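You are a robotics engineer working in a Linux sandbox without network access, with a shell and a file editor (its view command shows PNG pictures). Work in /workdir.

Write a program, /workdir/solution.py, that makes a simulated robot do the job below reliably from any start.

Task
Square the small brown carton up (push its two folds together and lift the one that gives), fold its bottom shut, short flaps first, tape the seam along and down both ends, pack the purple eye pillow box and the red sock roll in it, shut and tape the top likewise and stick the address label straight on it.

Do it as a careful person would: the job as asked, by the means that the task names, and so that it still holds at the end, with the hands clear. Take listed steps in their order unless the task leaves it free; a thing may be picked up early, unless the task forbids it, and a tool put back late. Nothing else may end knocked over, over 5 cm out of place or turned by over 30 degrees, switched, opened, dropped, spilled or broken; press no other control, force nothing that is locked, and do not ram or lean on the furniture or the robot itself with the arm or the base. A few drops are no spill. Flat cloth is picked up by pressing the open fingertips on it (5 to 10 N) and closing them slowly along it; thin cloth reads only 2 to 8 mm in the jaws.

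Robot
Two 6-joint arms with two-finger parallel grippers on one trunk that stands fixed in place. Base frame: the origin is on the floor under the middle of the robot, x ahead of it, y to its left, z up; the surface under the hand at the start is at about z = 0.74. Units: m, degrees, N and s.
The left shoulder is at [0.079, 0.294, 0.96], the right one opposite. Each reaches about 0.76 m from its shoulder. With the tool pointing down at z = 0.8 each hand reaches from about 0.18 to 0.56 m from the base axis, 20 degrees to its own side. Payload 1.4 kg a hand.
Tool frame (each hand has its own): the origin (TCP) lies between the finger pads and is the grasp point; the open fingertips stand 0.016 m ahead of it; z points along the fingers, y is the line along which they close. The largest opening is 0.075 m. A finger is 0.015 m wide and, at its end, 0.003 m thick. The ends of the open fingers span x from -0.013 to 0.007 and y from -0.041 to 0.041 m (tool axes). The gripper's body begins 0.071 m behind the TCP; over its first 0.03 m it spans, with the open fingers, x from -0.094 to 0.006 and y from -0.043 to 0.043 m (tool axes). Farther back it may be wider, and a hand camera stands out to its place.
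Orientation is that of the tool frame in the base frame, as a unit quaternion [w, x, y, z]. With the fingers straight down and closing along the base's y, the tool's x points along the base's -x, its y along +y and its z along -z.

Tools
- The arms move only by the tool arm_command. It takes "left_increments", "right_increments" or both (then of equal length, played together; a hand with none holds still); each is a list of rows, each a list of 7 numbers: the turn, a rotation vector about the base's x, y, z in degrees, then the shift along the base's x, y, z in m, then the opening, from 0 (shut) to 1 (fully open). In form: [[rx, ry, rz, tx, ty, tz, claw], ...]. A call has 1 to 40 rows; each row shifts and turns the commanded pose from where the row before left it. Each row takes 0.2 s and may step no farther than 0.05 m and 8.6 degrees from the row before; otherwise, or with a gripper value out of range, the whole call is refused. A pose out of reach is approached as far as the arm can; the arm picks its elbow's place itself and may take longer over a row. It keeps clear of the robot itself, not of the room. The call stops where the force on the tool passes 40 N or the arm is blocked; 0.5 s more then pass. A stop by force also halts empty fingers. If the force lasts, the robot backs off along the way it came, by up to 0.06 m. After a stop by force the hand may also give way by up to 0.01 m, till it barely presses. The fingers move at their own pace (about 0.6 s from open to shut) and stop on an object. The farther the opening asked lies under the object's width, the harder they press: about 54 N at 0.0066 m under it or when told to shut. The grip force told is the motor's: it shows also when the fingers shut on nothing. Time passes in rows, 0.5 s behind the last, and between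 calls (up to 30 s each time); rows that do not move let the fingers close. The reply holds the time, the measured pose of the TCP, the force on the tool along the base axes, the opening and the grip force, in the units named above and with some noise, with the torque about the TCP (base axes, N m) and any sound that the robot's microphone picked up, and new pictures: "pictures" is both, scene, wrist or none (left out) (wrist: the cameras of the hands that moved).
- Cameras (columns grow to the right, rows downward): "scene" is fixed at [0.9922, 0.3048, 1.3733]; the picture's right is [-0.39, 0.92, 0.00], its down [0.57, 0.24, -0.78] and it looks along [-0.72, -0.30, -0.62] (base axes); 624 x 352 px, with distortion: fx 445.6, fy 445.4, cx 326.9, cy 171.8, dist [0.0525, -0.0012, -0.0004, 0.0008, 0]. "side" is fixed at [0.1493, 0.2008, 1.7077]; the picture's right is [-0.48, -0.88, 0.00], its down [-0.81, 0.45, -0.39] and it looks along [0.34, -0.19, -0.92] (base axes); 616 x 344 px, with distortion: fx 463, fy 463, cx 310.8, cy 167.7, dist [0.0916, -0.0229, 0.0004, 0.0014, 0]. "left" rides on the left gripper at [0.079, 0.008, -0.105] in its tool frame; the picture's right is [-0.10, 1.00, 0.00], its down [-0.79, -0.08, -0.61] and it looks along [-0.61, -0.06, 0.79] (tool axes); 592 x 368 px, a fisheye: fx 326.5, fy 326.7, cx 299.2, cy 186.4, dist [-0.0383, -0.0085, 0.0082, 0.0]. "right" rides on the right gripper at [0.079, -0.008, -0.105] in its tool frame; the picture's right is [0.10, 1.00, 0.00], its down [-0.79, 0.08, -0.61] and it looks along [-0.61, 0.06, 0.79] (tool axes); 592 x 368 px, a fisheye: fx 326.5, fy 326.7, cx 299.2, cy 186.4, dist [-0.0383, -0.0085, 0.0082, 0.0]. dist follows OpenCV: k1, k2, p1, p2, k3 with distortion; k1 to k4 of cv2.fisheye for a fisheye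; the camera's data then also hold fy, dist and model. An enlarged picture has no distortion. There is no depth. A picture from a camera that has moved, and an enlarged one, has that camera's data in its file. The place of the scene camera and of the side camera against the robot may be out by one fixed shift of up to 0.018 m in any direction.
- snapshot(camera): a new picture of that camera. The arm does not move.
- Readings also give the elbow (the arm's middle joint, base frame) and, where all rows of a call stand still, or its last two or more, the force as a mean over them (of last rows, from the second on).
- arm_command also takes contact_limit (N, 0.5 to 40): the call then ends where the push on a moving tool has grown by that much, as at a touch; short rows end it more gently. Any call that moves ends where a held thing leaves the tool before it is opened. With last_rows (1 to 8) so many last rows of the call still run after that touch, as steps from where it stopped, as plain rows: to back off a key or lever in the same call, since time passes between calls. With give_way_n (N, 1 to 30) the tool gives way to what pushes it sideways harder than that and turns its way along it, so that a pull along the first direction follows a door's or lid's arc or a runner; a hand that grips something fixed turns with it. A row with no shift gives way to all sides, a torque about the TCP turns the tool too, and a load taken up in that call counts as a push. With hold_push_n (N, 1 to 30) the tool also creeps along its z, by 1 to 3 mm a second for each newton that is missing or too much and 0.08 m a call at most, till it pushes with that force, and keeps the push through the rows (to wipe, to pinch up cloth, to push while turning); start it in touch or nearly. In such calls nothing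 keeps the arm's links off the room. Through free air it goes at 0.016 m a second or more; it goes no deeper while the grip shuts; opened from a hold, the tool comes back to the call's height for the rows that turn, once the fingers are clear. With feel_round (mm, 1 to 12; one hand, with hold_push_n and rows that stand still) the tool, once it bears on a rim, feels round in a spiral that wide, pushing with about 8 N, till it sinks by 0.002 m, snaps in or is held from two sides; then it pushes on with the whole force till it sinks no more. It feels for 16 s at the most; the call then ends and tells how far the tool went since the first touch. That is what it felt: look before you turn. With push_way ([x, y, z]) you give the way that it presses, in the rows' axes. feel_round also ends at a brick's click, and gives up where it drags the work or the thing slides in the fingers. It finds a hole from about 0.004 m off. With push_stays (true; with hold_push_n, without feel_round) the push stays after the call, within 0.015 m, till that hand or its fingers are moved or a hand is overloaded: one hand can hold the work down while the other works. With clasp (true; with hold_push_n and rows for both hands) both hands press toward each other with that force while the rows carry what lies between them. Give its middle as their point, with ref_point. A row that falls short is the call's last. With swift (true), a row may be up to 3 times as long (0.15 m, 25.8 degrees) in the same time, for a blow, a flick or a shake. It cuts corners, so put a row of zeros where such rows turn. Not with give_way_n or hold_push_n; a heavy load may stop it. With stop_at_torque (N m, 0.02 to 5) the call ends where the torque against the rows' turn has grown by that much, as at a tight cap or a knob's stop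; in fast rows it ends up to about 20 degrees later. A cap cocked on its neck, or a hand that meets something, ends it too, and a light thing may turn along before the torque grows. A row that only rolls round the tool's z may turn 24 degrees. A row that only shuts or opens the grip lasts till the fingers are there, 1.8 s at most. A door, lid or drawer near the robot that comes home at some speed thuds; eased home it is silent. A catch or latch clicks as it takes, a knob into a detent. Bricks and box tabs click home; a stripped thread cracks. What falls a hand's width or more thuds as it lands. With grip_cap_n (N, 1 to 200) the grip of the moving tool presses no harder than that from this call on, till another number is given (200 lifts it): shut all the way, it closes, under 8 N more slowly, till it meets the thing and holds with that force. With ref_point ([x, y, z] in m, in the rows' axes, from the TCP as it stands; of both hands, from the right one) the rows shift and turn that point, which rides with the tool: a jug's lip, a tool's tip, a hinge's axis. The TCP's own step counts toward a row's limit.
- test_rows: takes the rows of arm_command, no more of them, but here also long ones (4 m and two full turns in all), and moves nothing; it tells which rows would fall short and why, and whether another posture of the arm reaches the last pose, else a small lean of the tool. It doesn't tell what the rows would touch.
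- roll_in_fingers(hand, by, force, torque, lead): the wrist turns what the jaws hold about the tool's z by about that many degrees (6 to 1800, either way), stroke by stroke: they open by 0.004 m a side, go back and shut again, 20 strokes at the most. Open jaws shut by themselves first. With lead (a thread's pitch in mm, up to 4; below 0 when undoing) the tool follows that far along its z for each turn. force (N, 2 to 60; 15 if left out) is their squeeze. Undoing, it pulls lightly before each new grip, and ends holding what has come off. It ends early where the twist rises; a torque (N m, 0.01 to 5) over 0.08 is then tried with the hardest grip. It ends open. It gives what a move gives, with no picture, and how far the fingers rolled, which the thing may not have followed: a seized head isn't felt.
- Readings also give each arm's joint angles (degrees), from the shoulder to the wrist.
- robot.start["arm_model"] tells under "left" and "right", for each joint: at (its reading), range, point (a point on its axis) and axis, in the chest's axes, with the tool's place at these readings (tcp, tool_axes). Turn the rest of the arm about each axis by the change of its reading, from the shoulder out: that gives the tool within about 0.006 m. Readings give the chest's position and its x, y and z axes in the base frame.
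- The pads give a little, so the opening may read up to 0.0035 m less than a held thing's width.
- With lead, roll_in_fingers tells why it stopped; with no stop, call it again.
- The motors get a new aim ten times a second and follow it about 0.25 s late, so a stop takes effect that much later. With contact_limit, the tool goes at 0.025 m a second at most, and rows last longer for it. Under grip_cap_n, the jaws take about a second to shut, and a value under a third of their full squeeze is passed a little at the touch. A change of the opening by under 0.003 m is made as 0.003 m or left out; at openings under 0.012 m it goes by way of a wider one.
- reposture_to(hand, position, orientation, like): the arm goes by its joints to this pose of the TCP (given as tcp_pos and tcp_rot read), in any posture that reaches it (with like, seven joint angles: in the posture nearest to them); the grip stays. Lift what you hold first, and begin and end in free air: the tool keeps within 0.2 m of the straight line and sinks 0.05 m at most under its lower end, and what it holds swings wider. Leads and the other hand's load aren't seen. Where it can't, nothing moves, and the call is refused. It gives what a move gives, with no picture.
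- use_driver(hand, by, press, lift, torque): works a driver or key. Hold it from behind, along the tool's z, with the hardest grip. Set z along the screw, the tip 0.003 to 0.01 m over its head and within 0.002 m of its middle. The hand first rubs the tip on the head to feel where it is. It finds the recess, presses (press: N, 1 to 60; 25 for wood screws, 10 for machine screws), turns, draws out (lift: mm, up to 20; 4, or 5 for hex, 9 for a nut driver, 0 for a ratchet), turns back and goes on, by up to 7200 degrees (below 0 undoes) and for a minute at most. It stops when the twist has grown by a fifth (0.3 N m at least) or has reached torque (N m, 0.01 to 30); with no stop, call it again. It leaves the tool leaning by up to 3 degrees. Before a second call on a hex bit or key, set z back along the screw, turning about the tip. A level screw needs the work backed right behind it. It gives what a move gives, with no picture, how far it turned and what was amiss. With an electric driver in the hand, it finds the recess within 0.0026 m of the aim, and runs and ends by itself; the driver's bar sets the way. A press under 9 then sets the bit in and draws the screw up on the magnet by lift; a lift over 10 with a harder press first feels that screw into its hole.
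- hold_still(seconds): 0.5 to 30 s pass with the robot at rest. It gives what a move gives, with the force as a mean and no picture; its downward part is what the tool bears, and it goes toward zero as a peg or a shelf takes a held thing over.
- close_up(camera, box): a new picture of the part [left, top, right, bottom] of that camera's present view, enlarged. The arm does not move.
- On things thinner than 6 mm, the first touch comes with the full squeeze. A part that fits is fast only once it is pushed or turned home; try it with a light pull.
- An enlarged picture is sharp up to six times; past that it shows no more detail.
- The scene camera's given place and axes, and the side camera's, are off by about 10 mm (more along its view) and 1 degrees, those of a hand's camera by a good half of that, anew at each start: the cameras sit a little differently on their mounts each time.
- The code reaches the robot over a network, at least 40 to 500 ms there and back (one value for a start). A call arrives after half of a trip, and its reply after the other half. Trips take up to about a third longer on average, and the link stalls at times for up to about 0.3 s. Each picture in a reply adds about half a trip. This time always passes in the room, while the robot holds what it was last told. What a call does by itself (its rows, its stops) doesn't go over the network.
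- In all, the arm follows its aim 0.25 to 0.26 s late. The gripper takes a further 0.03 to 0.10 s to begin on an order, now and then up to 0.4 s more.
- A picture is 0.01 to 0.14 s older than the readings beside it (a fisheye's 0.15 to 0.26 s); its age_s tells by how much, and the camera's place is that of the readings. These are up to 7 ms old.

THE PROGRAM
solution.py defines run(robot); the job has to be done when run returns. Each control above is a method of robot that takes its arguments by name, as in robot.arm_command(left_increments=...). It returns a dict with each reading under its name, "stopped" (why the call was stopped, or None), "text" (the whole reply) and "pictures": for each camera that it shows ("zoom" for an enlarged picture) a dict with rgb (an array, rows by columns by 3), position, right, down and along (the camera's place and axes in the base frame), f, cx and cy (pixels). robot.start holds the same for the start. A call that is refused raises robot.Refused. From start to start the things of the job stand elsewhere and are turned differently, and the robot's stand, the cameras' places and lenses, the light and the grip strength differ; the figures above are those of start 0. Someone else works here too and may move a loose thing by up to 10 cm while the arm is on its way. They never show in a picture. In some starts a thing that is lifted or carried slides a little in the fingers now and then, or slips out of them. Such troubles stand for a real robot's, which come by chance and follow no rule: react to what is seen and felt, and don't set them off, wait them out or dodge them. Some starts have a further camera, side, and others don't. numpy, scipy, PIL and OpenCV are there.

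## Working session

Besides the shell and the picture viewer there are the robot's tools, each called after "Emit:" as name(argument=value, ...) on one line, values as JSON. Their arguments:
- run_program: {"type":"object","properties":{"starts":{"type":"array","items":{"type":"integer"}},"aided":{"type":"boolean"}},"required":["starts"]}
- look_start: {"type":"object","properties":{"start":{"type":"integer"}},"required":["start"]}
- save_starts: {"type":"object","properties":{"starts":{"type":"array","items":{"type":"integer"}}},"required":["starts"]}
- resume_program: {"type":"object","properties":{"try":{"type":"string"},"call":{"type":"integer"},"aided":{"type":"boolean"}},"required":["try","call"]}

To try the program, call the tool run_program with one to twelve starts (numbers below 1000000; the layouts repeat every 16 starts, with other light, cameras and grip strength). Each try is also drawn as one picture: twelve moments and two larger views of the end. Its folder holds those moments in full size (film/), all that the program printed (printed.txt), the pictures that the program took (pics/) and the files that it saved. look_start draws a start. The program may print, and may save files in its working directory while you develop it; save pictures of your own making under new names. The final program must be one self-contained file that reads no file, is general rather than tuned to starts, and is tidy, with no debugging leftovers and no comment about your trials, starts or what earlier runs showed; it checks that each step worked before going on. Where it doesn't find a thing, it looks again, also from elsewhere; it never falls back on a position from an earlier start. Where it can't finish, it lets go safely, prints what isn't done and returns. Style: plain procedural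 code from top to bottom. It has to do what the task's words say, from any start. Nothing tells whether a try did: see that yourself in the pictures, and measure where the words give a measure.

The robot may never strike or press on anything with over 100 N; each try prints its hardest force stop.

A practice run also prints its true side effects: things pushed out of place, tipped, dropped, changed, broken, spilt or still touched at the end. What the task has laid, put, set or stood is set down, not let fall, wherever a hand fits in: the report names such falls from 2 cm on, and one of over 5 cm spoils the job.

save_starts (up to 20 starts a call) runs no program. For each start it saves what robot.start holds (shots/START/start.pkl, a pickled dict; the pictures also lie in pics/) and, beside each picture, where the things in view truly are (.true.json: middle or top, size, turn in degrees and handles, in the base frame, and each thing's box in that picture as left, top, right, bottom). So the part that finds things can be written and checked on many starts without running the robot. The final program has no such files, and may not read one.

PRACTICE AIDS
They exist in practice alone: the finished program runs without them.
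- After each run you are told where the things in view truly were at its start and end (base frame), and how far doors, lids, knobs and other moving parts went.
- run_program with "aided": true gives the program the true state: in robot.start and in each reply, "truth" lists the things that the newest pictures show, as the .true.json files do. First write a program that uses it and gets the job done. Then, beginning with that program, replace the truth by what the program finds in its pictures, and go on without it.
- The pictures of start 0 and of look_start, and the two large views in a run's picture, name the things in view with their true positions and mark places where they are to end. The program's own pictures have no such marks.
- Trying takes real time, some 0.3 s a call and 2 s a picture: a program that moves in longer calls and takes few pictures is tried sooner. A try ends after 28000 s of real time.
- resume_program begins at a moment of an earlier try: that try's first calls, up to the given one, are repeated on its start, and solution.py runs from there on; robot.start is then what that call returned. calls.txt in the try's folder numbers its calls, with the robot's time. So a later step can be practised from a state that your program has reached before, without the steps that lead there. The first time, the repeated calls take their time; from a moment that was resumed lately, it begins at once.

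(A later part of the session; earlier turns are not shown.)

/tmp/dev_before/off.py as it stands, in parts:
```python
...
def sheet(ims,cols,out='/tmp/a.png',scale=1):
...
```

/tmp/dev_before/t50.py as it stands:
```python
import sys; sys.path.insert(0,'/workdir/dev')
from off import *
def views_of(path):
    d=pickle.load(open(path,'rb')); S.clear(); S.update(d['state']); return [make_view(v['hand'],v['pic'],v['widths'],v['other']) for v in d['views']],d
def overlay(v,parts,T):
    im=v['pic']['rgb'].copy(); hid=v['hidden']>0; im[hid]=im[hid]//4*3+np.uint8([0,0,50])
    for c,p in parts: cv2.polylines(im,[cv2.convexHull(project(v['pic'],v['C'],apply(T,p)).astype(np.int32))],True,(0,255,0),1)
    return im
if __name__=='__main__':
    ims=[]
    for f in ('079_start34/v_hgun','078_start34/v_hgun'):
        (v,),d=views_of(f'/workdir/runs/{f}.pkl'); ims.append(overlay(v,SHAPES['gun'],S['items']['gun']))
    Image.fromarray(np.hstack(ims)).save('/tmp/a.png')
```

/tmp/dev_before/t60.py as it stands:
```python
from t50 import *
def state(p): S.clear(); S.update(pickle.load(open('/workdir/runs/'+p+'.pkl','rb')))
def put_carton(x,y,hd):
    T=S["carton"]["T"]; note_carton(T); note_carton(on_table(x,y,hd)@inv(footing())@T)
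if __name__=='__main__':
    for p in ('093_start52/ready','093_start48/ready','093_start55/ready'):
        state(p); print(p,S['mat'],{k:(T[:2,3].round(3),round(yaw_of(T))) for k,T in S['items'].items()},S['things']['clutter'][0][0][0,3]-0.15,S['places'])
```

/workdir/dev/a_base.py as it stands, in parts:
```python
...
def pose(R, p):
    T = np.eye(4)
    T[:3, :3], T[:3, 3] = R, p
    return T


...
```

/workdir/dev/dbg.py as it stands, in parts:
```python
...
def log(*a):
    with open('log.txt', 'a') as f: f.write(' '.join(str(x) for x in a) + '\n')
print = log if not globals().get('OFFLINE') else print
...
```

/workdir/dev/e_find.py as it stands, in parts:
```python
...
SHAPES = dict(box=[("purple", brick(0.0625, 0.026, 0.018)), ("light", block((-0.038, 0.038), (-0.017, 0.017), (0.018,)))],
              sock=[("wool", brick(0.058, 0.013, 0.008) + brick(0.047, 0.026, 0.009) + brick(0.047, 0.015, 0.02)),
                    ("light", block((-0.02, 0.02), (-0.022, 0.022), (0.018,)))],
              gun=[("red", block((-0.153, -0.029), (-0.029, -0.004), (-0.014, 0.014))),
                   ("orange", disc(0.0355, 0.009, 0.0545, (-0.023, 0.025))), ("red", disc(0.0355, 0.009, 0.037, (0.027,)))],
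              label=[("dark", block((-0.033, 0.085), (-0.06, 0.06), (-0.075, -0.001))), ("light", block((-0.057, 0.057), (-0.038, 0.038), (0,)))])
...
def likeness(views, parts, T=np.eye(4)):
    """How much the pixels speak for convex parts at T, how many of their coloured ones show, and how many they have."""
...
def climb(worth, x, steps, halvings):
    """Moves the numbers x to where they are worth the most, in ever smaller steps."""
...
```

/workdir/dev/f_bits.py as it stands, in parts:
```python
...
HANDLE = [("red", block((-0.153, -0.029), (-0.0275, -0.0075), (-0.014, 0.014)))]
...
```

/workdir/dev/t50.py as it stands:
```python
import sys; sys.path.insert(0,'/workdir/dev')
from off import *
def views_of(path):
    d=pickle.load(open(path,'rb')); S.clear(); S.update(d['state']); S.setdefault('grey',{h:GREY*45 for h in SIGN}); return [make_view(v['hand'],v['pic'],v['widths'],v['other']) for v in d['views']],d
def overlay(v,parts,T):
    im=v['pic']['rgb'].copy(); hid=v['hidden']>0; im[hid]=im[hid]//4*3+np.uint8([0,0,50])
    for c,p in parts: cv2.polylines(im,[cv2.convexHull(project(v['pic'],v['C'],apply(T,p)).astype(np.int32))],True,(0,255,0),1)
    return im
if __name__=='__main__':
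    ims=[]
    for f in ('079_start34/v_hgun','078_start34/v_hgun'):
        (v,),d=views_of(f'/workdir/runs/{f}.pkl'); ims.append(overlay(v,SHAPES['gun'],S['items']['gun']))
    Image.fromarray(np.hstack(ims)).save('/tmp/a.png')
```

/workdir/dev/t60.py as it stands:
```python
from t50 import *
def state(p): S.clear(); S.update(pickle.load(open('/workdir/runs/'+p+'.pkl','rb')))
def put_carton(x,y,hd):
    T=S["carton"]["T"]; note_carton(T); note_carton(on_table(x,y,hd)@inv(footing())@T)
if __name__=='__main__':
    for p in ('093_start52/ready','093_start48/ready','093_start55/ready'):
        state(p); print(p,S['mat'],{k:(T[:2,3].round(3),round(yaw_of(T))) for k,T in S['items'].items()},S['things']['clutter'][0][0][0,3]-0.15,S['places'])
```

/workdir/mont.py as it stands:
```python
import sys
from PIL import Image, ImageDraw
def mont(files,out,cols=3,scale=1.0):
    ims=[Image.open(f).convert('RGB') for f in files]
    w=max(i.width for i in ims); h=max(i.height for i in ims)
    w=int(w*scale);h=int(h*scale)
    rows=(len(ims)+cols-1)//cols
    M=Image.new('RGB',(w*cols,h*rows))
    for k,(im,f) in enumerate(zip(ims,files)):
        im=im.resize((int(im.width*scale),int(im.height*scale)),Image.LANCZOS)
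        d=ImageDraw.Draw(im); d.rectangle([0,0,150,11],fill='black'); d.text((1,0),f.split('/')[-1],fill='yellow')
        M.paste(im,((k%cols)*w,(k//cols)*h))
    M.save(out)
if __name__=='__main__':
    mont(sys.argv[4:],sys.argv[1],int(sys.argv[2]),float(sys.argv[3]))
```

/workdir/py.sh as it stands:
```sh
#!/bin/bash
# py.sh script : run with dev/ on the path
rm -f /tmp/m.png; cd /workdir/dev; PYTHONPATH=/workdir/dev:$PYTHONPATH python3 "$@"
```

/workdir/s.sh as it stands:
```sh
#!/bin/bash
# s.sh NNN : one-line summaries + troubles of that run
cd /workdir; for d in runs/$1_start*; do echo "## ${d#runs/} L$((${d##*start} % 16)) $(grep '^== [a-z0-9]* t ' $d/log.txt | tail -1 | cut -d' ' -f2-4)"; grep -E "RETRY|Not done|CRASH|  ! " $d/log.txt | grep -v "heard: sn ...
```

```bash
cd /workdir; ./s.sh 130; cat runs/130_start*/margins.txt | awk '{k=$1" "$2; n[k]++; if(!(k in m)||$3<m[k])m[k]=$3; if(!(k in mm)||$4<mm[k])mm[k]=$4} END{for(k in n)print k, n[k], m[k], mm[k]}' | sort -k5 -n | head -20; grep -c . runs/130_start6/log.txt; grep "^==" runs/130_start6/log.txt; cat dev/h_label.py
```

```text
## 130_start1027 L3 back t 1269
## 130_start1034 L10 back t 1337
## 130_start118 L6 back t 1270
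  ! 415 662.5 left hand out of reach, approached as far as the arm can: row 1 (row 1: the arm can't take that pose from this posture; short by 0.0 m a
## 130_start1279 L15 back t 1222
  ! 79 146.1 right hand out of reach, approached as far as the arm can: row 5 (row 5: the arm would meet the robot's body; short by 0.008 m and 1.0 de
  ! 80 146.8 right hand out of reach, approached as far as the arm can: row 1 (row 1: the arm would meet the robot's body; short by 0.033 m and 6.0 de
  ! 81 147.6 right hand out of reach, approached as far as the arm can: row 1 (row 1: the arm would meet the robot's body; short by 0.039 m and 7.0 de
  ! 88 159.0 right hand out of reach, approached as far as the arm can: row 5 (row 5: the arm would meet the robot's body; short by 0.005 m and 1.0 de
  ! 89 159.8 right hand out of reach, approached as far as the arm can: row 1 (row 1: the arm would meet the robot's body; short by 0.032 m and 6.0 de
  ! 90 160.6 right hand out of reach, approached as far as the arm can: row 1 (row 1: the arm would meet the robot's body; short by 0.031 m and 6.0 de
## 130_start1343 L15 back t 1392
## 130_start172 L12 back t 1408
## 130_start191 L15 back t 1302
RETRY t 92 call 47 the box is not to be seen ['prepare', 'survey', 'search']
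  ! 249 448.3 stopped in row 1 (right hand): the held thing left the tool; the commanded pose is now the measured one
## 130_start2 L2 back t 1264
  ! 147 260.5 stopped in row 1 (right hand): the held thing left the tool; the commanded pose is now the measured one
  ! 645 1044.2 heard: snap, rip
  ! 646 1045.3 heard: snap, rip
## 130_start4 L4 back t 1223
  ! 125 238.8 stopped in row 4 (right hand): the held thing left the tool; the commanded pose is now the measured one
## 130_start6 L6 back t 1467
  ! 209 343.0 stopped in row 1 (left hand): the held thing left the tool; the commanded pose is now the measured one
  ! 360 540.8 heard: snap, rip
RETRY t 609 call 402 the tape does not lie along the seam and down both ends ['tape_end']
  ! 596 917.5 left hand out of reach, approached as far as the arm can: row 1 (row 1: the arm can't take that pose from this posture; short by 0.0 m a
## 130_start87 L7 back t 1364
## 130_start88 L8 back t 1236
  ! 369 556.3 heard: rip, rip
see_carton>watch:775 left 2 15.6 5.8
prepare>calibrate:950 right 6 6.2 6.2
square_up>bend_walls:1436 right 8 6.2 6.2
square_up>bend_walls:1467 right 3 6.6 6.6
attempt>let_go:2512 right 3 7.0 7.0
prepare>calibrate:950 left 2 7.1 7.1
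square_up>bend_walls:1437 right 1 10.6 7.2
see_carton>watch:775 right 8 14.9 7.3
let_go>withdraw:2498 right 1 33.5 8.2
open_carton>stand_up:1581 left 1 8.2 8.2
open_carton>stand_up:1582 left 1 16.7 8.9
152
== ready t 92 real 163 call 42
== clear t 137 real 68 call 77
== stood t 309 real 253 call 182
== shut1 t 413 real 162 call 260
== trouble1 402
== tape1 t 819 real 243 call 544
== turned t 925 real 92 call 603
== box t 970 real 43 call 636
== sock t 1018 real 43 call 668
== shut2 t 1140 real 126 call 761
== tape2 t 1354 real 293 call 913
== label t 1435 real 93 call 973
== back t 1467 real 31 call 999


# ---------------------------------------------------------------- the label
# The label's frame has x from its free end to its far end and z up.

def label_grip(L, pitch, roll, along, up):
    return L @ at_tip(aim(turn(EY, pitch) @ EX, roll * EY), (along, 0, up), vec(0, 0, 0.016))


def take_label():
    """Pinches the label's free end and peels it off the feeder; returns to which side the hand's camera is."""
    for _ in range(4):
        L = locate("label")
        S["claw"]["left"] = 0.5
        grips = [(roll, pitch, label_grip(L, pitch, roll, -0.043, 0)) for roll in (-1, 1) for pitch in (35, 45)]
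        rating, roll, T = max(((min(ease("left", [T, backed(T, 0.04)], ("label", "arm")), 0.6) - pitch / 200 - roll / 10, roll, T)
                               for roll, pitch, T in grips), key=lambda o: o[0])
        print("take label", round(rating, 2), roll)  # dev
        if rating < -0.4:
            raise Trouble("the left hand cannot reach the label")
        travel("left", backed(T, 0.04), 0.5, exact=True)
        if not unmoved("label"):
            continue
        move({"left": T}, step=0.008)
        if not unmoved("label"):
            move({"left": backed(T, 0.04)})
            continue
        settle({"left": T})
        move({}, {"left": 0.2}, wait=1, grip_cap_n=200)
        move({"left": shifted(T, 0.012 * EZ)}, {"left": 0.0}, step=0.005, wait=4)
        move({"left": [shifted(T, up * EZ - back * L[:3, 0]) for back, up in ((0.01, 0.016), (0.02, 0.026), (0.03, 0.05), (0.04, 0.1))]}, step=0.005)
        if shows([look("left")], [("dark", block((-0.02, 0.05), (-0.03, 0.03), (0,)))], L, -0.3):
            print("  label off", S["why"])  # dev
            S["load"]["left"] = np.array([(x, 0.01 * roll * k, z, 0.025) for k, z in enumerate((0.03, 0.065, 0.1)) for x in (-0.02, 0.02)])
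            return roll
        print("  label still on", S["why"])  # dev
    raise Trouble("the label does not come off its feeder")


def lay_label(roll):
    """Lays the held label on a long flap, far end first, and presses it on with the other hand; notes its place."""
    F, best = seam(), (-0.5, None, None, None)
    S["claw"].update(left=0.0, right=0.0)
    load, S["load"]["left"] = S["load"]["left"], None
    for side, pitch in itertools.product((1, -1), (24, 30, 36)):
        D = F @ pose(turn(EZ, 180), (0, side * 0.032, 0))
        way = [label_grip(D, pitch, roll, 0.057 - 0.098 * math.cos(a), 0.098 * math.sin(a)) for a in np.radians((pitch + 14, 28, 20, 13, 7))]
        way = [shifted(way[0], 0.03 * EZ)] + way
        left = arm_at("left", way[-1])
        for lean, toward, spin in itertools.product((15, 30), range(-150, 1, 30), range(0, 360, 45)):
            R = D[:3, :3] @ turn(EZ, toward) @ turn(EY, lean) @ turn(EZ, spin) @ aim(-EZ, EX)
            poses = [at_tip(R, apply(D, (x, 0, 0))) for x in (0.045, 0)]
            rating = min(ease("left", way[::5], ("carton", "arm")), ease("right", poses, ("carton", "arm")))
            if rating > best[0]:
                rating = min(rating, apart(left, arm_at("right", poses[1])) / 0.02, 0.8) - pitch / 200 - lean / 300
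                best = max(best, (rating, D, way, R), key=lambda b: b[0])
    rating, D, way, R = best
    print("label", round(rating, 2), D is not None and D[:3, 3])  # dev
    if D is None:
        raise Trouble("the hands cannot lay the label on")

    def press(x, force, rise=0.0):
        push("right", -force * EZ)
        move({"right": at_tip(R, apply(D, (x, 0, rise)), vec(0, 0, 0.016))}, step=0.012)

    def dab(x):
        for force, rise in ((0, 0.008), (0, 0), (7, 0)):
            press(x, force, rise)

    S["load"]["left"] = load
    travel("left", way[0], exact=True)
    S["load"]["left"], S["label"] = None, inv(S["carton"]["T"]) @ D
    for T in way[1:]:
        mend(["left"], 0.8)
        move({"left": T}, step=0.008)
    travel("right", at_tip(R, apply(D, (0.04, 0, 0.03))), 0.0, exact=True)
    dab(0.04)
    press(0.04, 0, 0.008)
    dab(0.005)
    move({"left": shifted(way[-1], 0.004 * EZ)}, {"left": 0.15}, wait=2)
    move({"left": shifted(way[-1], 0.006 * EZ - 0.04 * D[:3, 0])}, step=0.005)
    travel("left", rest_pose("left"))
    press(0.005, 0, 0.008)
    for x in (-0.025, -0.047):
        dab(x)
        press(x, 0, 0.008)
    press(x, 0, 0.04)
    travel("right", rest_pose("right"))


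def stick_label():
    """Sticks the label on beside the seam, and sees that it lies there, straight."""
    if "label" not in S and S["load"]["left"] is None:
        see_carton()
        travel("right", rest_pose("right"))
        S["camera side"] = take_label()
    if "label" not in S:
        lay_label(S["camera side"])
    see_carton()
    D = S["carton"]["T"] @ S["label"]
    paper = [("paper", block((-0.057, 0.057), (-0.038, 0.038), (0,)))]
    _, x = climb(lambda x: likeness(S["views"], paper, D @ pose(turn(EZ, x[2]), (x[0], x[1], 0)))[0], np.zeros(3), (0.008, 0.008, 6), 4)
    print("label seen", (x * (1000, 1000, 1)).round(1), shows(S["views"], paper, D @ pose(turn(EZ, x[2]), (x[0], x[1], 0))), S["why"]); lab("label", inv(gauge()) @ D)  # dev
    if not shows(S["views"], paper, D @ pose(turn(EZ, x[2]), (x[0], x[1], 0)), 0.5):
        del S["label"]
        raise Trouble("the label is not on the carton")
    if abs(x[2]) > 8:
        print(f"Not done as asked: the label is on, but {abs(x[2]):.0f} degrees askew.")
```

```bash
cd /workdir; sed -n '/== shut1/,/== tape1/p' runs/130_start6/log.txt | cut -c1-200 | grep -v "shift\|see t"; echo; sed -n '/== shut2/,/== tape2/p' runs/130_start2/log.txt | cut -c1-200 | grep -v "shift\|see t"; echo; sed -n '/== clear/,/== stood/p' runs/130_start1279/log.txt | cut -c1-170; python3 mont.py /tmp/m.png 1 0.8 runs/130_start2/z_tape2.png runs/130_start6/z_tape1.png runs/126_start179/z_tape1.png; grep -h "heard \[" runs/1[23]*_start*/log.txt | awk '{n=gsub(/rip/,"rip"); s=gsub(/snap/,"snap"); print n, s}' | sort -n | uniq -c
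```

```text
== shut1 t 413 real 162 call 260
tape 0.61 -50 [  0.605   0.998   0.715   0.77    0.04   50.     50.    330.      0.003   0.06 ]
gun [ 0.433 -0.472] 48 0.65/1.00 off [-7  6  0] -0.8 tilt 0
gun [ 0.435 -0.469] 51 0.67/0.99 off [-3  6  0] 2.6 tilt 0
gun [ 0.437 -0.469] 51 0.69/0.99 off [-2  4  0] 2.6 tilt 0
gun [ 0.435 -0.469] 49 0.68/0.99 off [-3  6  0] 0.3 tilt 0
gun [ 0.434 -0.469] 50 0.68/0.99 off [-4  7  0] 1.5 tilt 0
took gun 1.03 0.0218 [-1.5  0.   0.5]
  slid gun [ 2.5  0.  -2.5] 0.0218
  ! 360 540.8 heard: snap, rip
[ 0.124 -0.056 53.    -4.     0.   ] roller [126.  -1. -54.] g 53 F [ 4. -0. -1.] C [ 1.  5. -0.] [90. 92. 90. 90.] slip [2. 1. 3.]
  ! 382 569.3 heard: snap
heard ['rip', 'snap', 'rip', 'rip', 'rip', 'rip', 'rip', 'snap'] (0.124, np.float64(-0.056), 40)
  tape seen ['-0.52/1.00', '-0.45/1.00', '0.80/1.00', '0.68/1.00', '1.00/1.00', '1.00/1.00'] 0.038339224 0.0035232506
RETRY t 609 call 402 the tape does not lie along the seam and down both ends ['tape_end']
== trouble1 402
tape 0.74 -34 [  0.736   0.971   1.034   0.85    0.     50.     50.    337.5     0.002   0.066]
gun [ 0.437 -0.474] 52 0.66/1.00 off [-6  6  0] 1.3 tilt 0
gun [ 0.438 -0.472] 53 0.69/0.99 off [-3  7  0] 2.8 tilt 0
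took gun 1.03 0.0218 [-1.   0.  -3.5]
  slid gun [0.  0.  1.5] 0.0218
[ 0.124 -0.056 53.    -4.     0.   ] roller [121.  -0. -55.] g 53 F [ 3.  3. -2.] C [-5. -1. -0.] [90. 92. 90. 90.] slip [-0.  3.  2.]
  ! 525 781.9 heard: snap
heard ['rip', 'rip', 'rip', 'rip', 'rip', 'rip', 'rip', 'rip', 'rip', 'rip', 'rip', 'rip', 'rip', 'rip', 'rip', 'rip', 'snap'] (0.124, np.float64(-0.056), 40)
  tape seen ['1.00/1.00', '1.00/1.00', '1.00/1.00', '1.00/1.00', '1.00/1.00', '1.00/1.00'] 0.096229725 0.5017239
== tape1 t 819 real 243 call 544

== shut2 t 953 real 140 call 583
tape 0.59 -42 [  0.594   1.006   0.764   0.85    0.     50.     50.    300.     -0.004   0.056]
gun [ 0.488 -0.476] 51 0.70/0.99 off [ 4 -5  0] 2.0 tilt 0
took gun 1.03 0.0219 [-3.5  0.   2.5]
  slid gun [-0.5  0.   1. ] 0.0219
  ! 645 1044.2 heard: snap, rip
  ! 646 1045.3 heard: snap, rip
[ 0.124 -0.046 53.    -4.     0.   ] roller [125.  -0. -43.] g 53 F [ 4. -1.  0.] C [-0. -2. -0.] [90. 90. 90. 90.] slip [2. 2. 3.]
  ! 692 1107.8 heard: snap
heard ['rip', 'snap', 'rip', 'snap', 'rip', 'rip', 'rip', 'rip', 'rip', 'rip', 'rip', 'rip', 'rip', 'rip', 'rip', 'rip', 'rip', 'rip', 'rip', 'rip', 'snap'] (0.124, np.float64(-0.046), 40)
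  tape seen ['1.00/1.00', '1.00/1.00', '1.00/1.00', '1.00/1.00', '1.00/1.00', '0.99/1.00'] 0.14050263 0.51172143
== tape2 t 1147 real 254 call 710

== clear t 141 real 87 call 76
  ! 79 146.1 right hand out of reach, approached as far as the arm can: row 5 (row 5: the arm would meet the robot's body; short by 0.008 m and 1.0 degrees)
  ! 80 146.8 right hand out of reach, approached as far as the arm can: row 1 (row 1: the arm would meet the robot's body; short by 0.033 m and 6.0 degrees)
  ! 81 147.6 right hand out of reach, approached as far as the arm can: row 1 (row 1: the arm would meet the robot's body; short by 0.039 m and 7.0 degrees)
  realign left [0.005 1.241]
  realign right [0.005 0.932]
  ! 88 159.0 right hand out of reach, approached as far as the arm can: row 5 (row 5: the arm would meet the robot's body; short by 0.005 m and 1.0 degrees)
  ! 89 159.8 right hand out of reach, approached as far as the arm can: row 1 (row 1: the arm would meet the robot's body; short by 0.032 m and 6.0 degrees)
  ! 90 160.6 right hand out of reach, approached as far as the arm can: row 1 (row 1: the arm would meet the robot's body; short by 0.031 m and 6.0 degrees)
  realign left [0.002 0.66 ]
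  realign right [0.005 0.592]
1 see t 174 mid [ 0.333 -0.039  0.746] hd 10.6 sk 2.0 sh 0.67 [0 0 0 0] | off [-1  2  0] 0.2 sk 2 [0 0 0 0]
2 see t 202 mid [ 0.385 -0.123  0.746] hd -4.6 sk 2.0 sh 0.67 [0 0 0 0] | off [ 0 -2  0] 2.3 sk 2 [0 0 0 0]
3 see t 222 mid [ 0.386 -0.125  0.746] hd -1.3 sk 2.0 sh 0.80 [0 0 0 0] | off [-2  0  0] 2.1 sk 2 [0 0 0 0]
104 sk 105 lift 0 lf [ 73 744] L [ 88 157] R [-4 -3] [[-1, -2], [-2, 4]]
4 see t 274 mid [ 0.387 -0.08   0.805] hd -1.5 sk 54.9 sh 0.85 [0 0 0 0] | off [0 1 0] 0.4 sk 55 [0 0 0 0]
138.0 sk 135 lift 0 lf [ 88 743] L [ 86 163] R [-11  -8] [[1, -2], [-4, 8]]
5 see t 319 mid [ 0.386 -0.018  0.818] hd -2.6 sk 92.1 sh 0.88 [0 0 0 0] | off [0 1 0] 1.3 sk 92 [0 0 0 0]
stand up 0.4 left (-30, 1, -0.035, 34) [ 0.411  -0.125   0.8668]
6 see t 351 mid [ 0.403 -0.117  0.867] hd 42.8 sk 81.2 sh 0.78 [0 0 0 0] | off [-1  1  0] 0.6 sk 82 [0 0 1 0]
== stood t 351 real 292 call 209
      1 6 2
      1 8 1
      1 15 2
     20 16 1
     70 17 1
      1 18 2
      1 18 3
```

View /tmp/m.png

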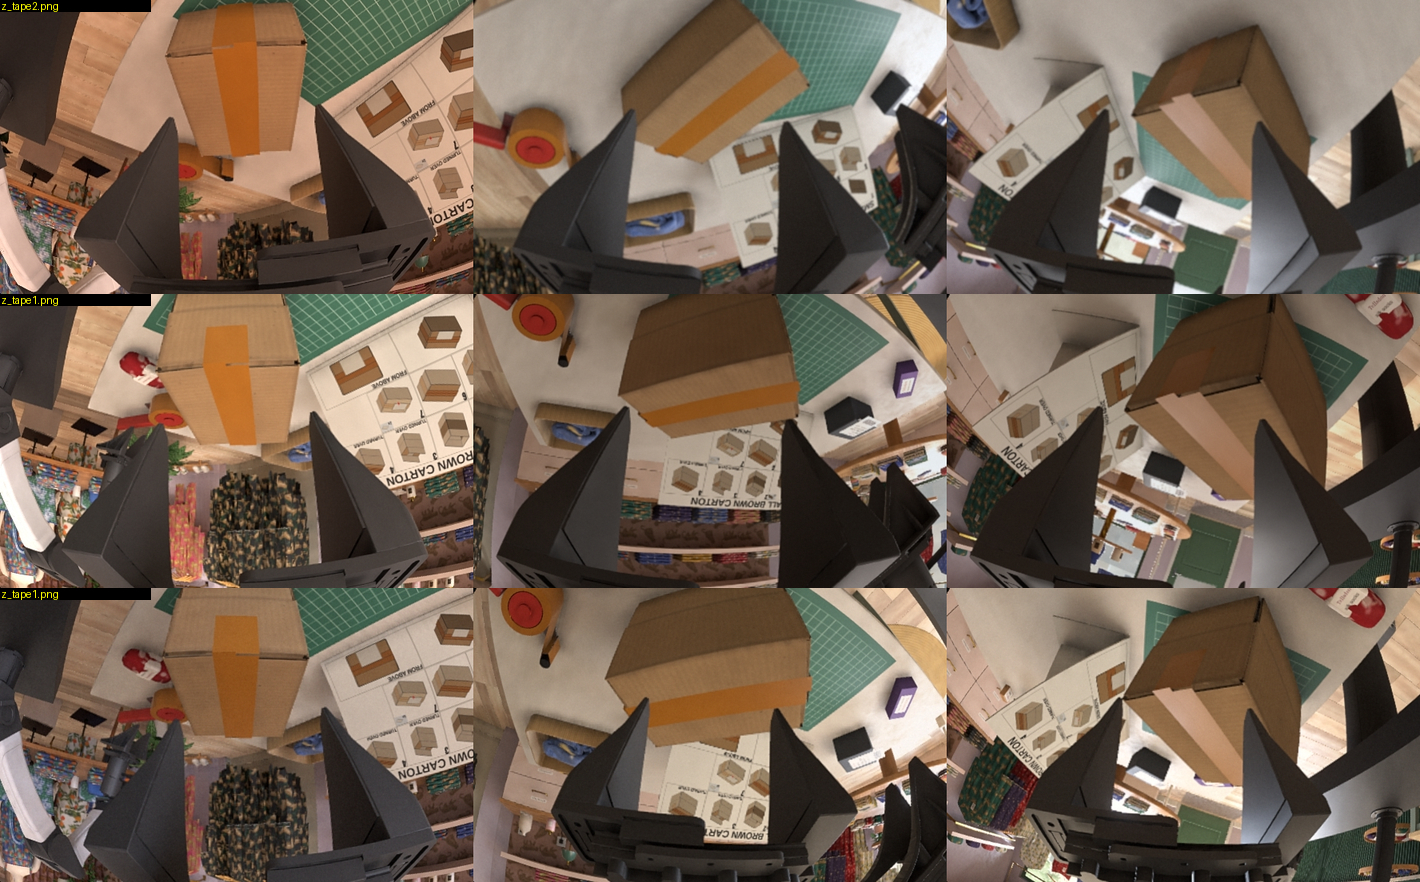

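```bash
cd /workdir; grep -H "heard \[" runs/1[0-3]*_start*/log.txt | awk '{n=gsub(/rip/,"r"); s=gsub(/snap/,"S"); if(s!=1||n<15) print}' | tr -d "'," | sed 's/np.float64//' | cut -c1-140; for r in 130_start2:645 130_start6:360 126_start179:364; do d=${r%:*}; c=${r#*:}; echo $d; awk -v c=$c '$1>=c-14 && $1<=c+1 {printf "%s:%s(%s) ", $1,$2,substr($4,1,1)}' runs/$d/calls.txt; echo; done; sed -n 140,215p dev/b_move.py
```

```text
runs/110_start88/log.txt:heard [r r r r r r r r r r r r r S] (0.124 (-0.056) 40)
runs/110_start93/log.txt:heard [r r r r r r r r r r r r S] (0.124 (-0.056) 40)
runs/115_start102/log.txt:heard [r r r r r r r r r r r r r S r S] (0.124 (-0.056) 40)
runs/115_start98/log.txt:heard [r r r r r r r r r r r r r r S] (0.124 (-0.046) 40)
runs/116_start108/log.txt:heard [r r r r r r r r r r r r r r S] (0.124 (-0.056) 40)
runs/120_start120/log.txt:heard [r r r r r r r r r r r r r r S r S] (0.124 (-0.056) 40)
runs/120_start126/log.txt:heard [r S r r r r r r r r r r r r r r r r r S] (0.124 (-0.046) 40)
runs/126_start179/log.txt:heard [r r r r r r r r S] (0.124 (-0.056) 53 -4 0)
runs/130_start2/log.txt:heard [r S r S r r r r r r r r r r r r r r r r S] (0.124 (-0.046) 40)
runs/130_start6/log.txt:heard [r S r r r r r S] (0.124 (-0.056) 40)
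130_start2
631:1022.5(a) 632:1024.8(a) 633:1025.0(s) 634:1026.8(a) 635:1034.2(a) 636:1035.0(a) 637:1036.1(a) 638:1037.1(a) 639:1037.2(s) 640:1038.3(a) 641:1039.3(a) 642:1041.0(a) 643:1042.3(a) 644:1043.3(a) 645:1044.2(a) 646:1045.3(a) 
130_start6
346:524.5(a) 347:525.4(a) 348:526.4(a) 349:527.4(a) 350:528.6(a) 351:531.1(a) 352:531.8(a) 353:532.6(a) 354:533.4(a) 355:534.7(a) 356:535.7(a) 357:536.6(a) 358:537.8(a) 359:539.0(a) 360:540.8(a) 361:542.5(a) 
126_start179
350:525.7(a) 351:526.5(a) 352:527.3(a) 353:528.8(a) 354:529.8(a) 355:530.6(a) 356:531.8(a) 357:533.0(a) 358:534.8(a) 359:536.6(a) 360:538.5(a) 361:540.3(a) 362:542.3(a) 363:544.1(a) 364:546.0(a) 365:546.8(a) 
    if stopped:
        take_stock(SIGN)
        S["astray"] |= set(SIGN)
        raise Trouble("a move was " + stopped[:100])
    S["goal"].update({h: poses[-1] for h, poses in track.items()})
    S["told"].update({h: poses[-1] for h, poses in told.items()})


def play(told, wait, options):
    """Sends the arms' aims as rows, going on past a row that falls a little short and where only the card slid off a finger.

    Returns why it stopped, or None.
    """
    rows, legs = {h: [] for h in told}, []
    for k, ends in enumerate(zip(*(zip(poses, poses[1:]) for poses in told.values())), 1):
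        n = math.ceil(max(max(d / 0.048, a / 8.4, 0.5) for d, a in (gap(A, B) for A, B in ends)))
        legs += [k] * n
        for h, (A, B) in zip(told, ends):
            rows[h] += [(np.r_[np.degrees(unrot(B[:3, :3] @ A[:3, :3].T)), B[:3, 3] - A[:3, 3]] / n).round(7).tolist() + [S["claw"][h]]] * n
    rows, legs = {h: r + [[0.0] * 6 + [S["claw"][h]]] * wait for h, r in rows.items()}, legs + legs[-1:] * wait
    k, missed = 0, 0.0
    while k < len(legs):
        S["reply"] = S["robot"].arm_command(**{h + "_increments": r[k:k + 40] for h, r in rows.items()}, **options)
        text, stopped = S["reply"]["text"], S["reply"]["stopped"]
        S["heard"] += re.findall(r"rip|snap|thud", text.partition("heard")[2])
        if stopped and ("left the tool" not in stopped or any(S["held"][h] and h + " hand" in stopped for h in told)):
            return stopped
        if stopped:
            row = re.search(r"row (\d+)", stopped)
            leg = legs[min(k + (int(row[1]) if row else 40), len(legs)) - 1]
            rest = {h: poses[leg:] for h, poses in told.items()}
            resting = [S["told"][OTHER[h]] for h in told for _ in rest[h]]
            return play({h: [read_pose(S["reply"], h)] + rest.get(h, resting) for h in SIGN}, wait, options)
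        short = re.search(r"out of reach.*?row (\d+).*?short by ([\d.]+) m", text)
        if short:
            S["astray"] |= set(told)
            missed += float(short[2]) + 0.003
            if missed > 0.05:
                return "out of reach"
        k += int(short[1]) if short else 40
    return None


def realign(hand):
    """In free air, sets the arm's aim anew after rows that fell short."""
    position, orientation = S["told"][hand][:3, 3], np.roll(Rotation.from_matrix(S["told"][hand][:3, :3]).as_quat(), 1)
    try:
        S["reply"] = S["robot"].reposture_to(hand=hand, position=position.tolist(), orientation=orientation.tolist(),
                                             like=list(S["reply"][hand + "_joint angles"]))
        S["astray"].discard(hand)
    except S["robot"].Refused:
        pass


def take_stock(hands):
    relax(hands)
    S["goal"].update({h: tool(h) for h in hands})
    S["drag"].update({h: np.zeros(6) for h in hands})
    S["told"].update({h: read_pose(S["reply"], h) for h in hands})


def settle(targets, tries=3, tolerance=0.002):
    """In free air, takes out what the soft joints leave between the aim and the tool."""
    for _ in range(tries):
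        off = {h: T for h, T in targets.items() if max(gap(tool(h), T)[0] / tolerance, gap(tool(h), T)[1] / 1.5) > 1}
        if not off:
            break
        mend(off)
        move(off)


def hand_balls(width):
    """Balls (x, y, z, radius) that cover a hand, in its tool frame."""
    balls = [(-0.044, 0, -0.12, 0.036), (-0.044, 0, -0.165, 0.042), (0.088, 0, -0.12, 0.018),
             (0.055, 0, -0.124, 0.012), (0.025, 0, -0.127, 0.012), (0, 0, -0.128, 0.012)]
    for s in (-1, 1):
```

```bash
cd /workdir; sed -n '/== shut1/,/== tape1/p' runs/130_start6/log.txt | cut -c1-120 | grep "shift\|see t\|^gun"; grep -c "^gun" runs/130_start*/log.txt runs/126_start*/log.txt | tr '\n' ' ' | sed 's/runs.//g; s/.log.txt//g'; cat > /tmp/a.py <<'E'
from t60 import *
ims=[]
for f in sorted(glob.glob('/workdir/runs/130_start6/v_h*gun.pkl'))[2:8]:
    (v,),d=views_of(f); G=d['G']; parts=SHAPES['gun'][2:]+HANDLE
    x=climb(lambda x: likeness([v], parts, G @ pose(np.eye(3), (*x, 0)))[0], np.zeros(2), (0.012, 0.008), 5)[1]; print(f,x)
    ims.append(overlay(v,parts,G))
sheet(ims,3,'/tmp/m.png',0.8)
E
./py.sh /tmp/a.py
```

```text
10 see t 418 mid [ 0.414 -0.108  0.867] hd 42.6 sk 87.5 sh 0.85 [54 90 48 90] | off [0 2 0] 0.1 sk 87 [53 92 49 89]
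gun [ 0.433 -0.472] 48 0.65/1.00 off [-7  6  0] -0.8 tilt 0
   shift 6 gun [ 2. -2.] 0.98/0.35 [ 7. -6.  0.]
   shift 7 gun [ 3. -1.] 0.96/0.30 [ 7. -6.  0.]
gun [ 0.435 -0.469] 51 0.67/0.99 off [-3  6  0] 2.6 tilt 0
   shift 8 gun [-2.  4.] 0.85/0.36 [ 3. -6.  0.]
   shift 9 gun [0. 1.] 0.89/0.30 [ 3. -6.  0.]
gun [ 0.437 -0.469] 51 0.69/0.99 off [-2  4  0] 2.6 tilt 0
   shift 10 gun [-2.  4.] 0.82/0.37 [ 2. -5.  0.]
   shift 11 gun [-1.  2.] 0.88/0.29 [ 2. -5.  0.]
gun [ 0.435 -0.469] 49 0.68/0.99 off [-3  6  0] 0.3 tilt 0
   shift 12 gun [-2. -0.] 0.95/0.37 [ 3. -6.  0.]
   shift 13 gun [ 0. -1.] 0.96/0.30 [ 3. -6.  0.]
gun [ 0.434 -0.469] 50 0.68/0.99 off [-4  7  0] 1.5 tilt 0
   shift 14 gun [-2.  0.] 0.90/0.37 [ 3. -7.  0.]
   shift 15 gun [1. 0.] 0.94/0.31 [ 3. -7.  0.]
11 see t 605 mid [ 0.408 -0.111  0.867] hd 43.4 sk 87.5 sh 0.82 [90 90 90 90] | off [-2  0  0] 0.2 sk 88 [90 92 90 90]
12 see t 628 mid [ 0.403 -0.115  0.867] hd 42.6 sk 87.5 sh 0.54 [87 90 87 90] | off [-7 -4  0] 0.6 sk 88 [90 92 90 90]
13 see t 636 mid [ 0.409 -0.113  0.867] hd 44.4 sk 87.5 sh 0.72 [84 90 87 90] | off [-1 -2  0] 1.2 sk 88 [90 92 90 90]
14 see t 671 mid [ 0.427 -0.129  0.867] hd 45.5 sk 87.5 sh 0.68 [84 90 87 90] | off [0 0 0] 0.7 sk 88 [90 92 90 90]
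gun [ 0.437 -0.474] 52 0.66/1.00 off [-6  6  0] 1.3 tilt 0
   shift 16 gun [2. 1.] 0.92/0.36 [ 5. -6.  0.]
   shift 17 gun [3. 0.] 0.97/0.26 [ 5. -6.  0.]
gun [ 0.438 -0.472] 53 0.69/0.99 off [-3  7  0] 2.8 tilt 0
   shift 18 gun [-1.  4.] 0.88/0.37 [ 3. -7.  0.]
   shift 19 gun [0. 1.] 0.89/0.31 [ 3. -7.  0.]
15 see t 815 mid [ 0.427 -0.133  0.867] hd 46.6 sk 87.5 sh 0.79 [90 90 90 90] | off [-4 -1  0] 0.2 sk 88 [90 91 90 90]
130_start1027:6 130_start1034:6 130_start118:6 130_start1279:6 130_start1343:6 130_start172:6 130_start191:6 130_start2:6 130_start4:6 130_start6:14 130_start87:6 130_start88:6 126_start176:6 126_start177:6 126_start179:7 126_start181:6 126_start183:6 126_start184:6 126_start185:6 126_start187:6 126_start188:6 126_start189:6 126_start190:6 126_start191:0 /workdir/runs/130_start6/v_h06gun.pkl [ 0.0023 -0.0015]
/workdir/runs/130_start6/v_h07gun.pkl [ 0.003 -0.001]
/workdir/runs/130_start6/v_h08gun.pkl [-0.0015  0.0035]
/workdir/runs/130_start6/v_h09gun.pkl [0.    0.001]
/workdir/runs/130_start6/v_h10gun.pkl [-0.0023  0.004 ]
/workdir/runs/130_start6/v_h11gun.pkl [-0.0008  0.0025]
```

View /tmp/m.png

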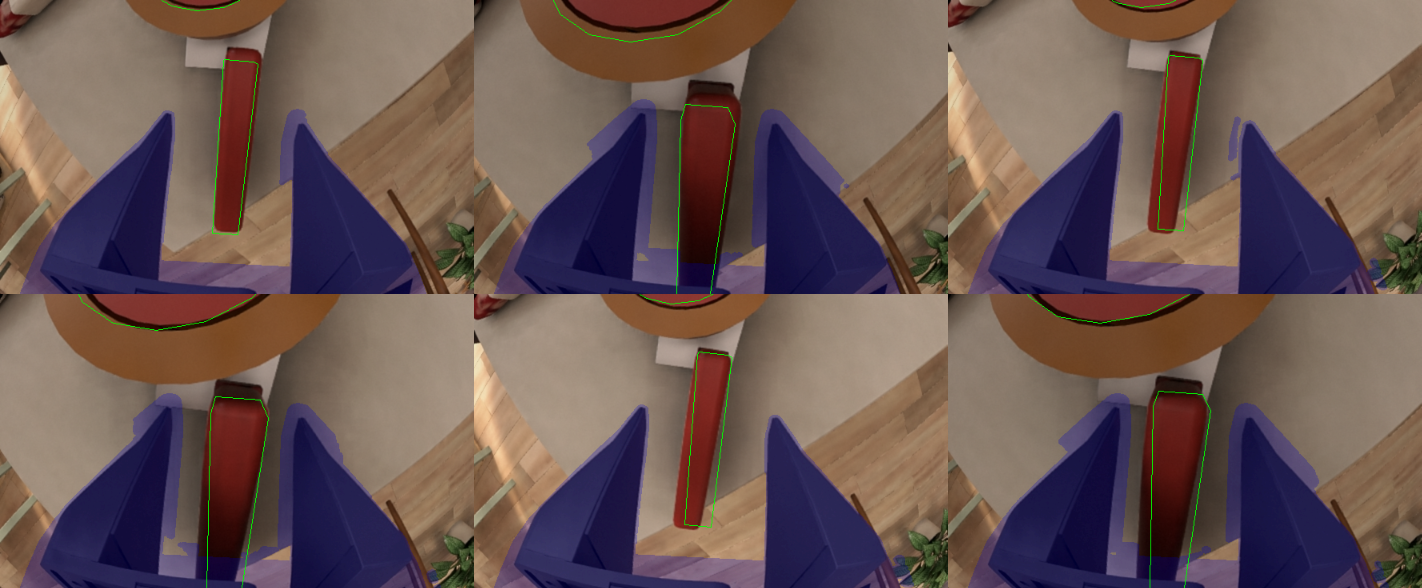

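```bash
cd /workdir; python3 - <<'E'
import glob,re,collections,numpy as np
D=collections.defaultdict(list)
for f in glob.glob('runs/12[0-9]_start*/log.txt')+glob.glob('runs/13*_start*/log.txt'):
    n=f.split('/')[1]
    for l in open(f):
        m=re.match(r'\s+shift \d+ (\w+) \[(.*?)\] (\S+)/(\S+)',l)
        if m: D['shift',m[1]].append((float(m[3]),float(m[4]),max(abs(float(x)) for x in m[2].split()),n))
        m=re.match(r'(gun|sock|box|label) \[.*?\] \S+ (\S+)/(\S+)',l)
        if m: D['locate',m[1]].append((float(m[2]),float(m[3]),0,n))
        m=re.match(r'\s+label (off|still on) (\S+)/(\S+)',l)
        if m: D['label',m[1]].append((float(m[2]),float(m[3]),0,n))
        m=re.match(r'label seen \[(.*?)\] \w+ (\S+)/(\S+)',l)
        if m: D['label','seen'].append((float(m[2]),float(m[3]),abs(float(m[1].split()[2])),n))
        m=re.match(r'\s+tape seen \[.*\] (\S+) (\S+)',l)
        if m: D['tape','legs'].append((float(m[1]),float(m[2]),0,n))
        m=re.match(r'\d+ see t .* sh (\S+)',l)
        if m: D['see','sh'].append((float(m[1]),1,0,n))
for k,v in D.items():
    A=np.array([x[:3] for x in v]); print(k,len(v),'a',np.percentile(A[:,0],[0,2,10,50]).round(2),min(v)[3],'b',np.percentile(A[:,1],[0,2,10,50]).round(2),min(v,key=lambda x:x[1])[3],'c',np.percentile(A[:,2],[50,90,98,100]).round(1))
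E
grep -n "shows(" dev/[a-i]_*.py | grep -v "# dev" | cut -c1-200; cat dev/h_pack.py
```

```text
('locate', 'gun') 319 a [0.58 0.62 0.64 0.68] 130_start2 b [0.9  0.93 0.95 0.99] 122_start142 c [0. 0. 0. 0.]
('shift', 'gun') 444 a [0.25 0.43 0.6  0.92] 122_start132 b [0.26 0.3  0.35 0.48] 130_start6 c [ 2.  10.  33.1 39. ]
('locate', 'sock') 95 a [0.44 0.45 0.48 0.55] 126_start179 b [0.45 0.94 1.   1.  ] 122_start143 c [0. 0. 0. 0.]
('shift', 'sock') 323 a [0.   0.46 0.55 0.61] 126_start179 b [0.   0.61 0.94 0.99] 126_start179 c [  2.   5.   8. 132.]
('locate', 'box') 72 a [0.73 0.74 0.77 0.82] 130_start191 b [0.74 0.97 0.99 1.  ] 120_start120 c [0. 0. 0. 0.]
('shift', 'box') 255 a [0.58 0.79 0.81 0.86] 130_start1027 b [0.61 0.78 0.83 0.95] 120_start120 c [ 2.   4.   6.9 80. ]
('see', 'sh') 1181 a [0.25 0.54 0.64 0.78] 120_start129 b [1. 1. 1. 1.] 126_start187 c [0. 0. 0. 0.]
('tape', 'legs') 95 a [0.04 0.09 0.11 0.14] 130_start6 b [0.   0.04 0.4  0.48] 130_start6 c [0. 0. 0. 0.]
('locate', 'label') 45 a [0.51 0.52 0.53 0.66] 122_start139 b [0.82 0.87 0.93 0.99] 130_start2 c [0. 0. 0. 0.]
('shift', 'label') 90 a [0.65 0.69 0.72 0.78] 130_start1279 b [0.73 0.74 0.78 0.86] 120_start123 c [3. 5. 7. 8.]
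('label', 'off') 45 a [0.3  0.35 0.39 0.51] 130_start88 b [1. 1. 1. 1.] 126_start187 c [0. 0. 0. 0.]
('label', 'seen') 45 a [0.85 0.86 0.9  0.94] 130_start2 b [0.99 1.   1.   1.  ] 120_start128 c [0.8 2.2 4.9 7.5]
dev/e_find.py:69:def shows(views, parts, T, least=0.35):
dev/e_find.py:119:    return T if shows(views, SHAPES[name], T) else None
dev/e_find.py:217:    return worth * share, shows(views, panels(x), np.eye(4), 0.5) * share, placed(x)
dev/f_bits.py:75:    seen = shows([view], parts, G @ pose(np.eye(3), (*x, 0)), 0.2)
dev/h_label.py:32:        if shows([look("left")], [("dark", block((-0.02, 0.05), (-0.03, 0.03), (0,)))], L, -0.3):
dev/h_label.py:104:    if not shows(S["views"], paper, D @ pose(turn(EZ, x[2]), (x[0], x[1], 0)), 0.5):
dev/h_tape.py:145:    along = all(any(shows([view], patch, F, 0.1) for view in S["views"] + [far]) for patch in patches)


# ---------------------------------------------------------------- packing

SIZES = dict(box=vec(0.125, 0.052, 0.036), sock=vec(0.116, 0.052, 0.04))


def seam():
    """The frame of the upper seam: x along it towards the robot's left, z up, origin in its middle."""
    T = S["carton"]["T"]
    along = unit(T[:3, 0] * (1, 1, 0)) * np.sign(T[1, 0])
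    return pose(np.column_stack([along, np.cross(EZ, along), EZ]), middle() + EZ * (HEIGHT + BOARD) / 2)


def skin(parts):
    """Points on the edges of convex parts."""
    t = np.linspace(0, 1, 6)[:, None, None]
    pairs = [np.array(list(itertools.combinations(p, 2))) for p in parts]
    return np.unique(np.vstack([(p[:, 0] * t + p[:, 1] * (1 - t)).reshape(-1, 3) for p in pairs]).round(3), axis=0)


def room_inside(points):
    """How far points, in the seam's frame, keep from the walls and the upright flaps."""
    inside = np.minimum(LENGTH / 2 - np.abs(points[:, 0]), WIDTH / 2 - np.abs(points[:, 1]))
    return np.maximum(inside, points[:, 2] - FLAP).min()


def way_out(name, K, B):
    """How easily a thing, held with grip K, comes up and out from B in the seam's frame; and the hand's poses on that way."""
    hand, F, size = HANDS[name], seam(), SIZES[name]
    points = np.vstack([apply(K, skin(gripper_parts(size[1] + 0.01))), skin([box_corners((np.eye(4), size / 2))])])
    rating, way = 1, [B]
    for _ in range(8):
        steps = []
        for d in itertools.product((0, -1, 1), repeat=4):
            T = pose(rot(np.radians((3 * d[0], 3 * d[1], 0))) @ way[-1][:3, :3], way[-1][:3, 3] + (0.007 * d[2], 0.005 * d[3], 0.024))
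            fit = min(room_inside(apply(T, points)) / 0.012, (joints(hand, F @ T @ K)[1] - 4) / 10, 1.3)
            steps.append((fit - 0.02 * np.abs(d).sum(), T))
        fit, T = max(steps, key=lambda s: s[0])
        rating, way = min(rating, fit), way + [T]
    return rating, [F @ T @ K for T in way]


def plan_pack(name, held=None):
    """The rating of the best grip for packing a thing, or of the one it is held with; that grip; and the way out."""
    hand, A, F, size = HANDS[name], S["items"][name], seam(), SIZES[name]
    shell, options = skin(gripper_parts(size[1] + 0.01)), []
    grips = [bar_grip(end, tilt, offset) for end in (1, -1) for tilt in range(-30, 31, 5) for offset in np.arange(-0.04, 0.041, 0.008)]
    for K in grips if held is None else [held]:
        lifting = [A @ K, shifted(A @ K, 0.05 * EZ)]
        taking = min(joints(hand, T)[1] for T in lifting) if held is None else 90
        if taking < 4 or held is None and ease(hand, lifting, ("table", "arm", name)) < 0:
            continue
        for yaw, lean in itertools.product((0, 180), (10, 15)):
            rise = size[2] / 2 + size[1] / 2 * math.sin(math.radians(lean)) - HEIGHT + BOARD
            B = pose(turn(EX, SIGN[hand] * lean) @ turn(EZ, yaw), (-0.034, SIGN[hand] * 0.032, rise))
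            rating = min(room_inside(apply(B @ K, shell)) / 0.012, (min(taking, joints(hand, F @ B @ K)[1]) - 4) / 10)
            options.append((rating - abs(apply(K, (0, 0, 0.016))[0]) * 4 - lean / 100, K, B))
    best = (-1, None, None)
    for rating, K, B in sorted(options, key=lambda o: -o[0])[:6]:
        fit, way = way_out(name, K, B)
        best = max(best, (min(rating, fit), K, way), key=lambda b: b[0])
    return best


def lies_inside(name):
    """Whether a look from above shows the thing's colour within the carton's rim."""
    travel("right", rest_pose("right"))
    view = watch("left", middle(), 0.33, 75)
    rim = hull_mask(view["pic"], view["C"], [apply(seam(), block((-0.1, 0.1), (-0.07, 0.07), (0,)))])
    count = np.count_nonzero(rim & (colours(view)[SHAPES[name][0][0]] > 0.5))
    print("  inside", name, count); dump_views("p" + name, [view]); S["views"] = [view]  # dev
    return count > 300


def pack(name):
    """Lays a thing lengthwise in the carton, to its hand's side and towards the far end."""
    hand = HANDS[name]
    if name in S["things"]:
        see_carton()
        bring(*S["places"]["packing"], near=0.03, straight=6)
        travel(OTHER[hand], rest_pose(OTHER[hand]))
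        if plan_pack(name)[0] < 0.05:
            carry(name, free_spot(name, room_needed() + S["things"][name]))
        _, K, way = take(name, lambda: plan_pack(name))
        travel(hand, way[-1], exact=True)
        now = check_grip(name, 0.03)
        if gap(K, now)[0] > 0.004:
            rating, _, way = plan_pack(name, now)
            if rating < -0.3:
                raise Trouble(f"the {name} has slid too far in the fingers")
            travel(hand, way[-1], exact=True)
        for T in way[-2::-1]:
            mend([hand], 0.7)
            move({hand: T}, step=0.01)
            trace_pack(hand, T)  # dev
        unload(hand)
        move({}, {hand: (S["reply"][hand + "_grip_width"] + 0.008) / 0.075}, wait=3, grip_cap_n=200)
        move({hand: way[1:]}, step=0.012)
    if not lies_inside(name):
        search([name])
        raise Trouble(f"the {name} is not in the carton")
```

```bash
cd /workdir; head -8 runs/130_start191/log.txt | cut -c1-200; grep -h "^place" runs/130_start1343/log.txt runs/130_start1279/log.txt; grep -h "heard \[" runs/1[1-3]*_start*/log.txt | sed 's/.*\]//' | sort | uniq -c; grep -h "^label (" runs/12*_start*/log.txt runs/13*_start*/log.txt | sed 's/array//' | awk -F'[][]' '{split($3,a,","); print $2, a[3]}' | awk '{print $NF}' | sort -n | tr '\n' ' '; ls runs/130_start191/pics | grep png | sed -n 20,32p | tr '\n' ' '
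```

```text
place [ 0.332 -0.042 10.038] gauge [ 0.001 -0.006] -0.2 mat [ 0.396 -0.016]
RETRY t 92 call 47 the box is not to be seen ['prepare', 'survey', 'search']
== trouble1 47
place [ 0.336 -0.041  9.905] gauge [ 0.004 -0.005] -0.4 mat [ 0.396 -0.016]
bench 0.32 [ 0.391 -0.13   0.   ] False
== ready t 200 real 132 call 98
  spot gun 0.67 (array([ 0.385, -0.57 ]), 48)
gun [ 0.456 -0.438] 14 0.67/0.99 off [-2 -6  0] 1.6 tilt 0
place [ 0.334 -0.039  9.961] gauge [ 0.002 -0.003] -0.3 mat [ 0.396 -0.016]
place [ 0.334 -0.041 10.286] gauge [ 0.002 -0.005] 0.0 mat [ 0.396 -0.016]
     65  (0.124, np.float64(-0.046), 40)
     75  (0.124, np.float64(-0.056), 40)
      1  (0.124, np.float64(-0.056), 53, -4, 0)
0 0 0 0 0 0 0 0 0 0 0 0 0 0 0 0 0 0 0 0 0 0 0 0 0 0 0 0 0 0 0 0 0 0 0 0 0 0 0 0 0 0 0 0 0 045_right.png 048_left.png 050_left.png 052_left.png 055_left.png 057_left.png 060_left.png 071_left.png 072_right.png 077_left.png 079_left.png 082_left.png 084_left.png 
```

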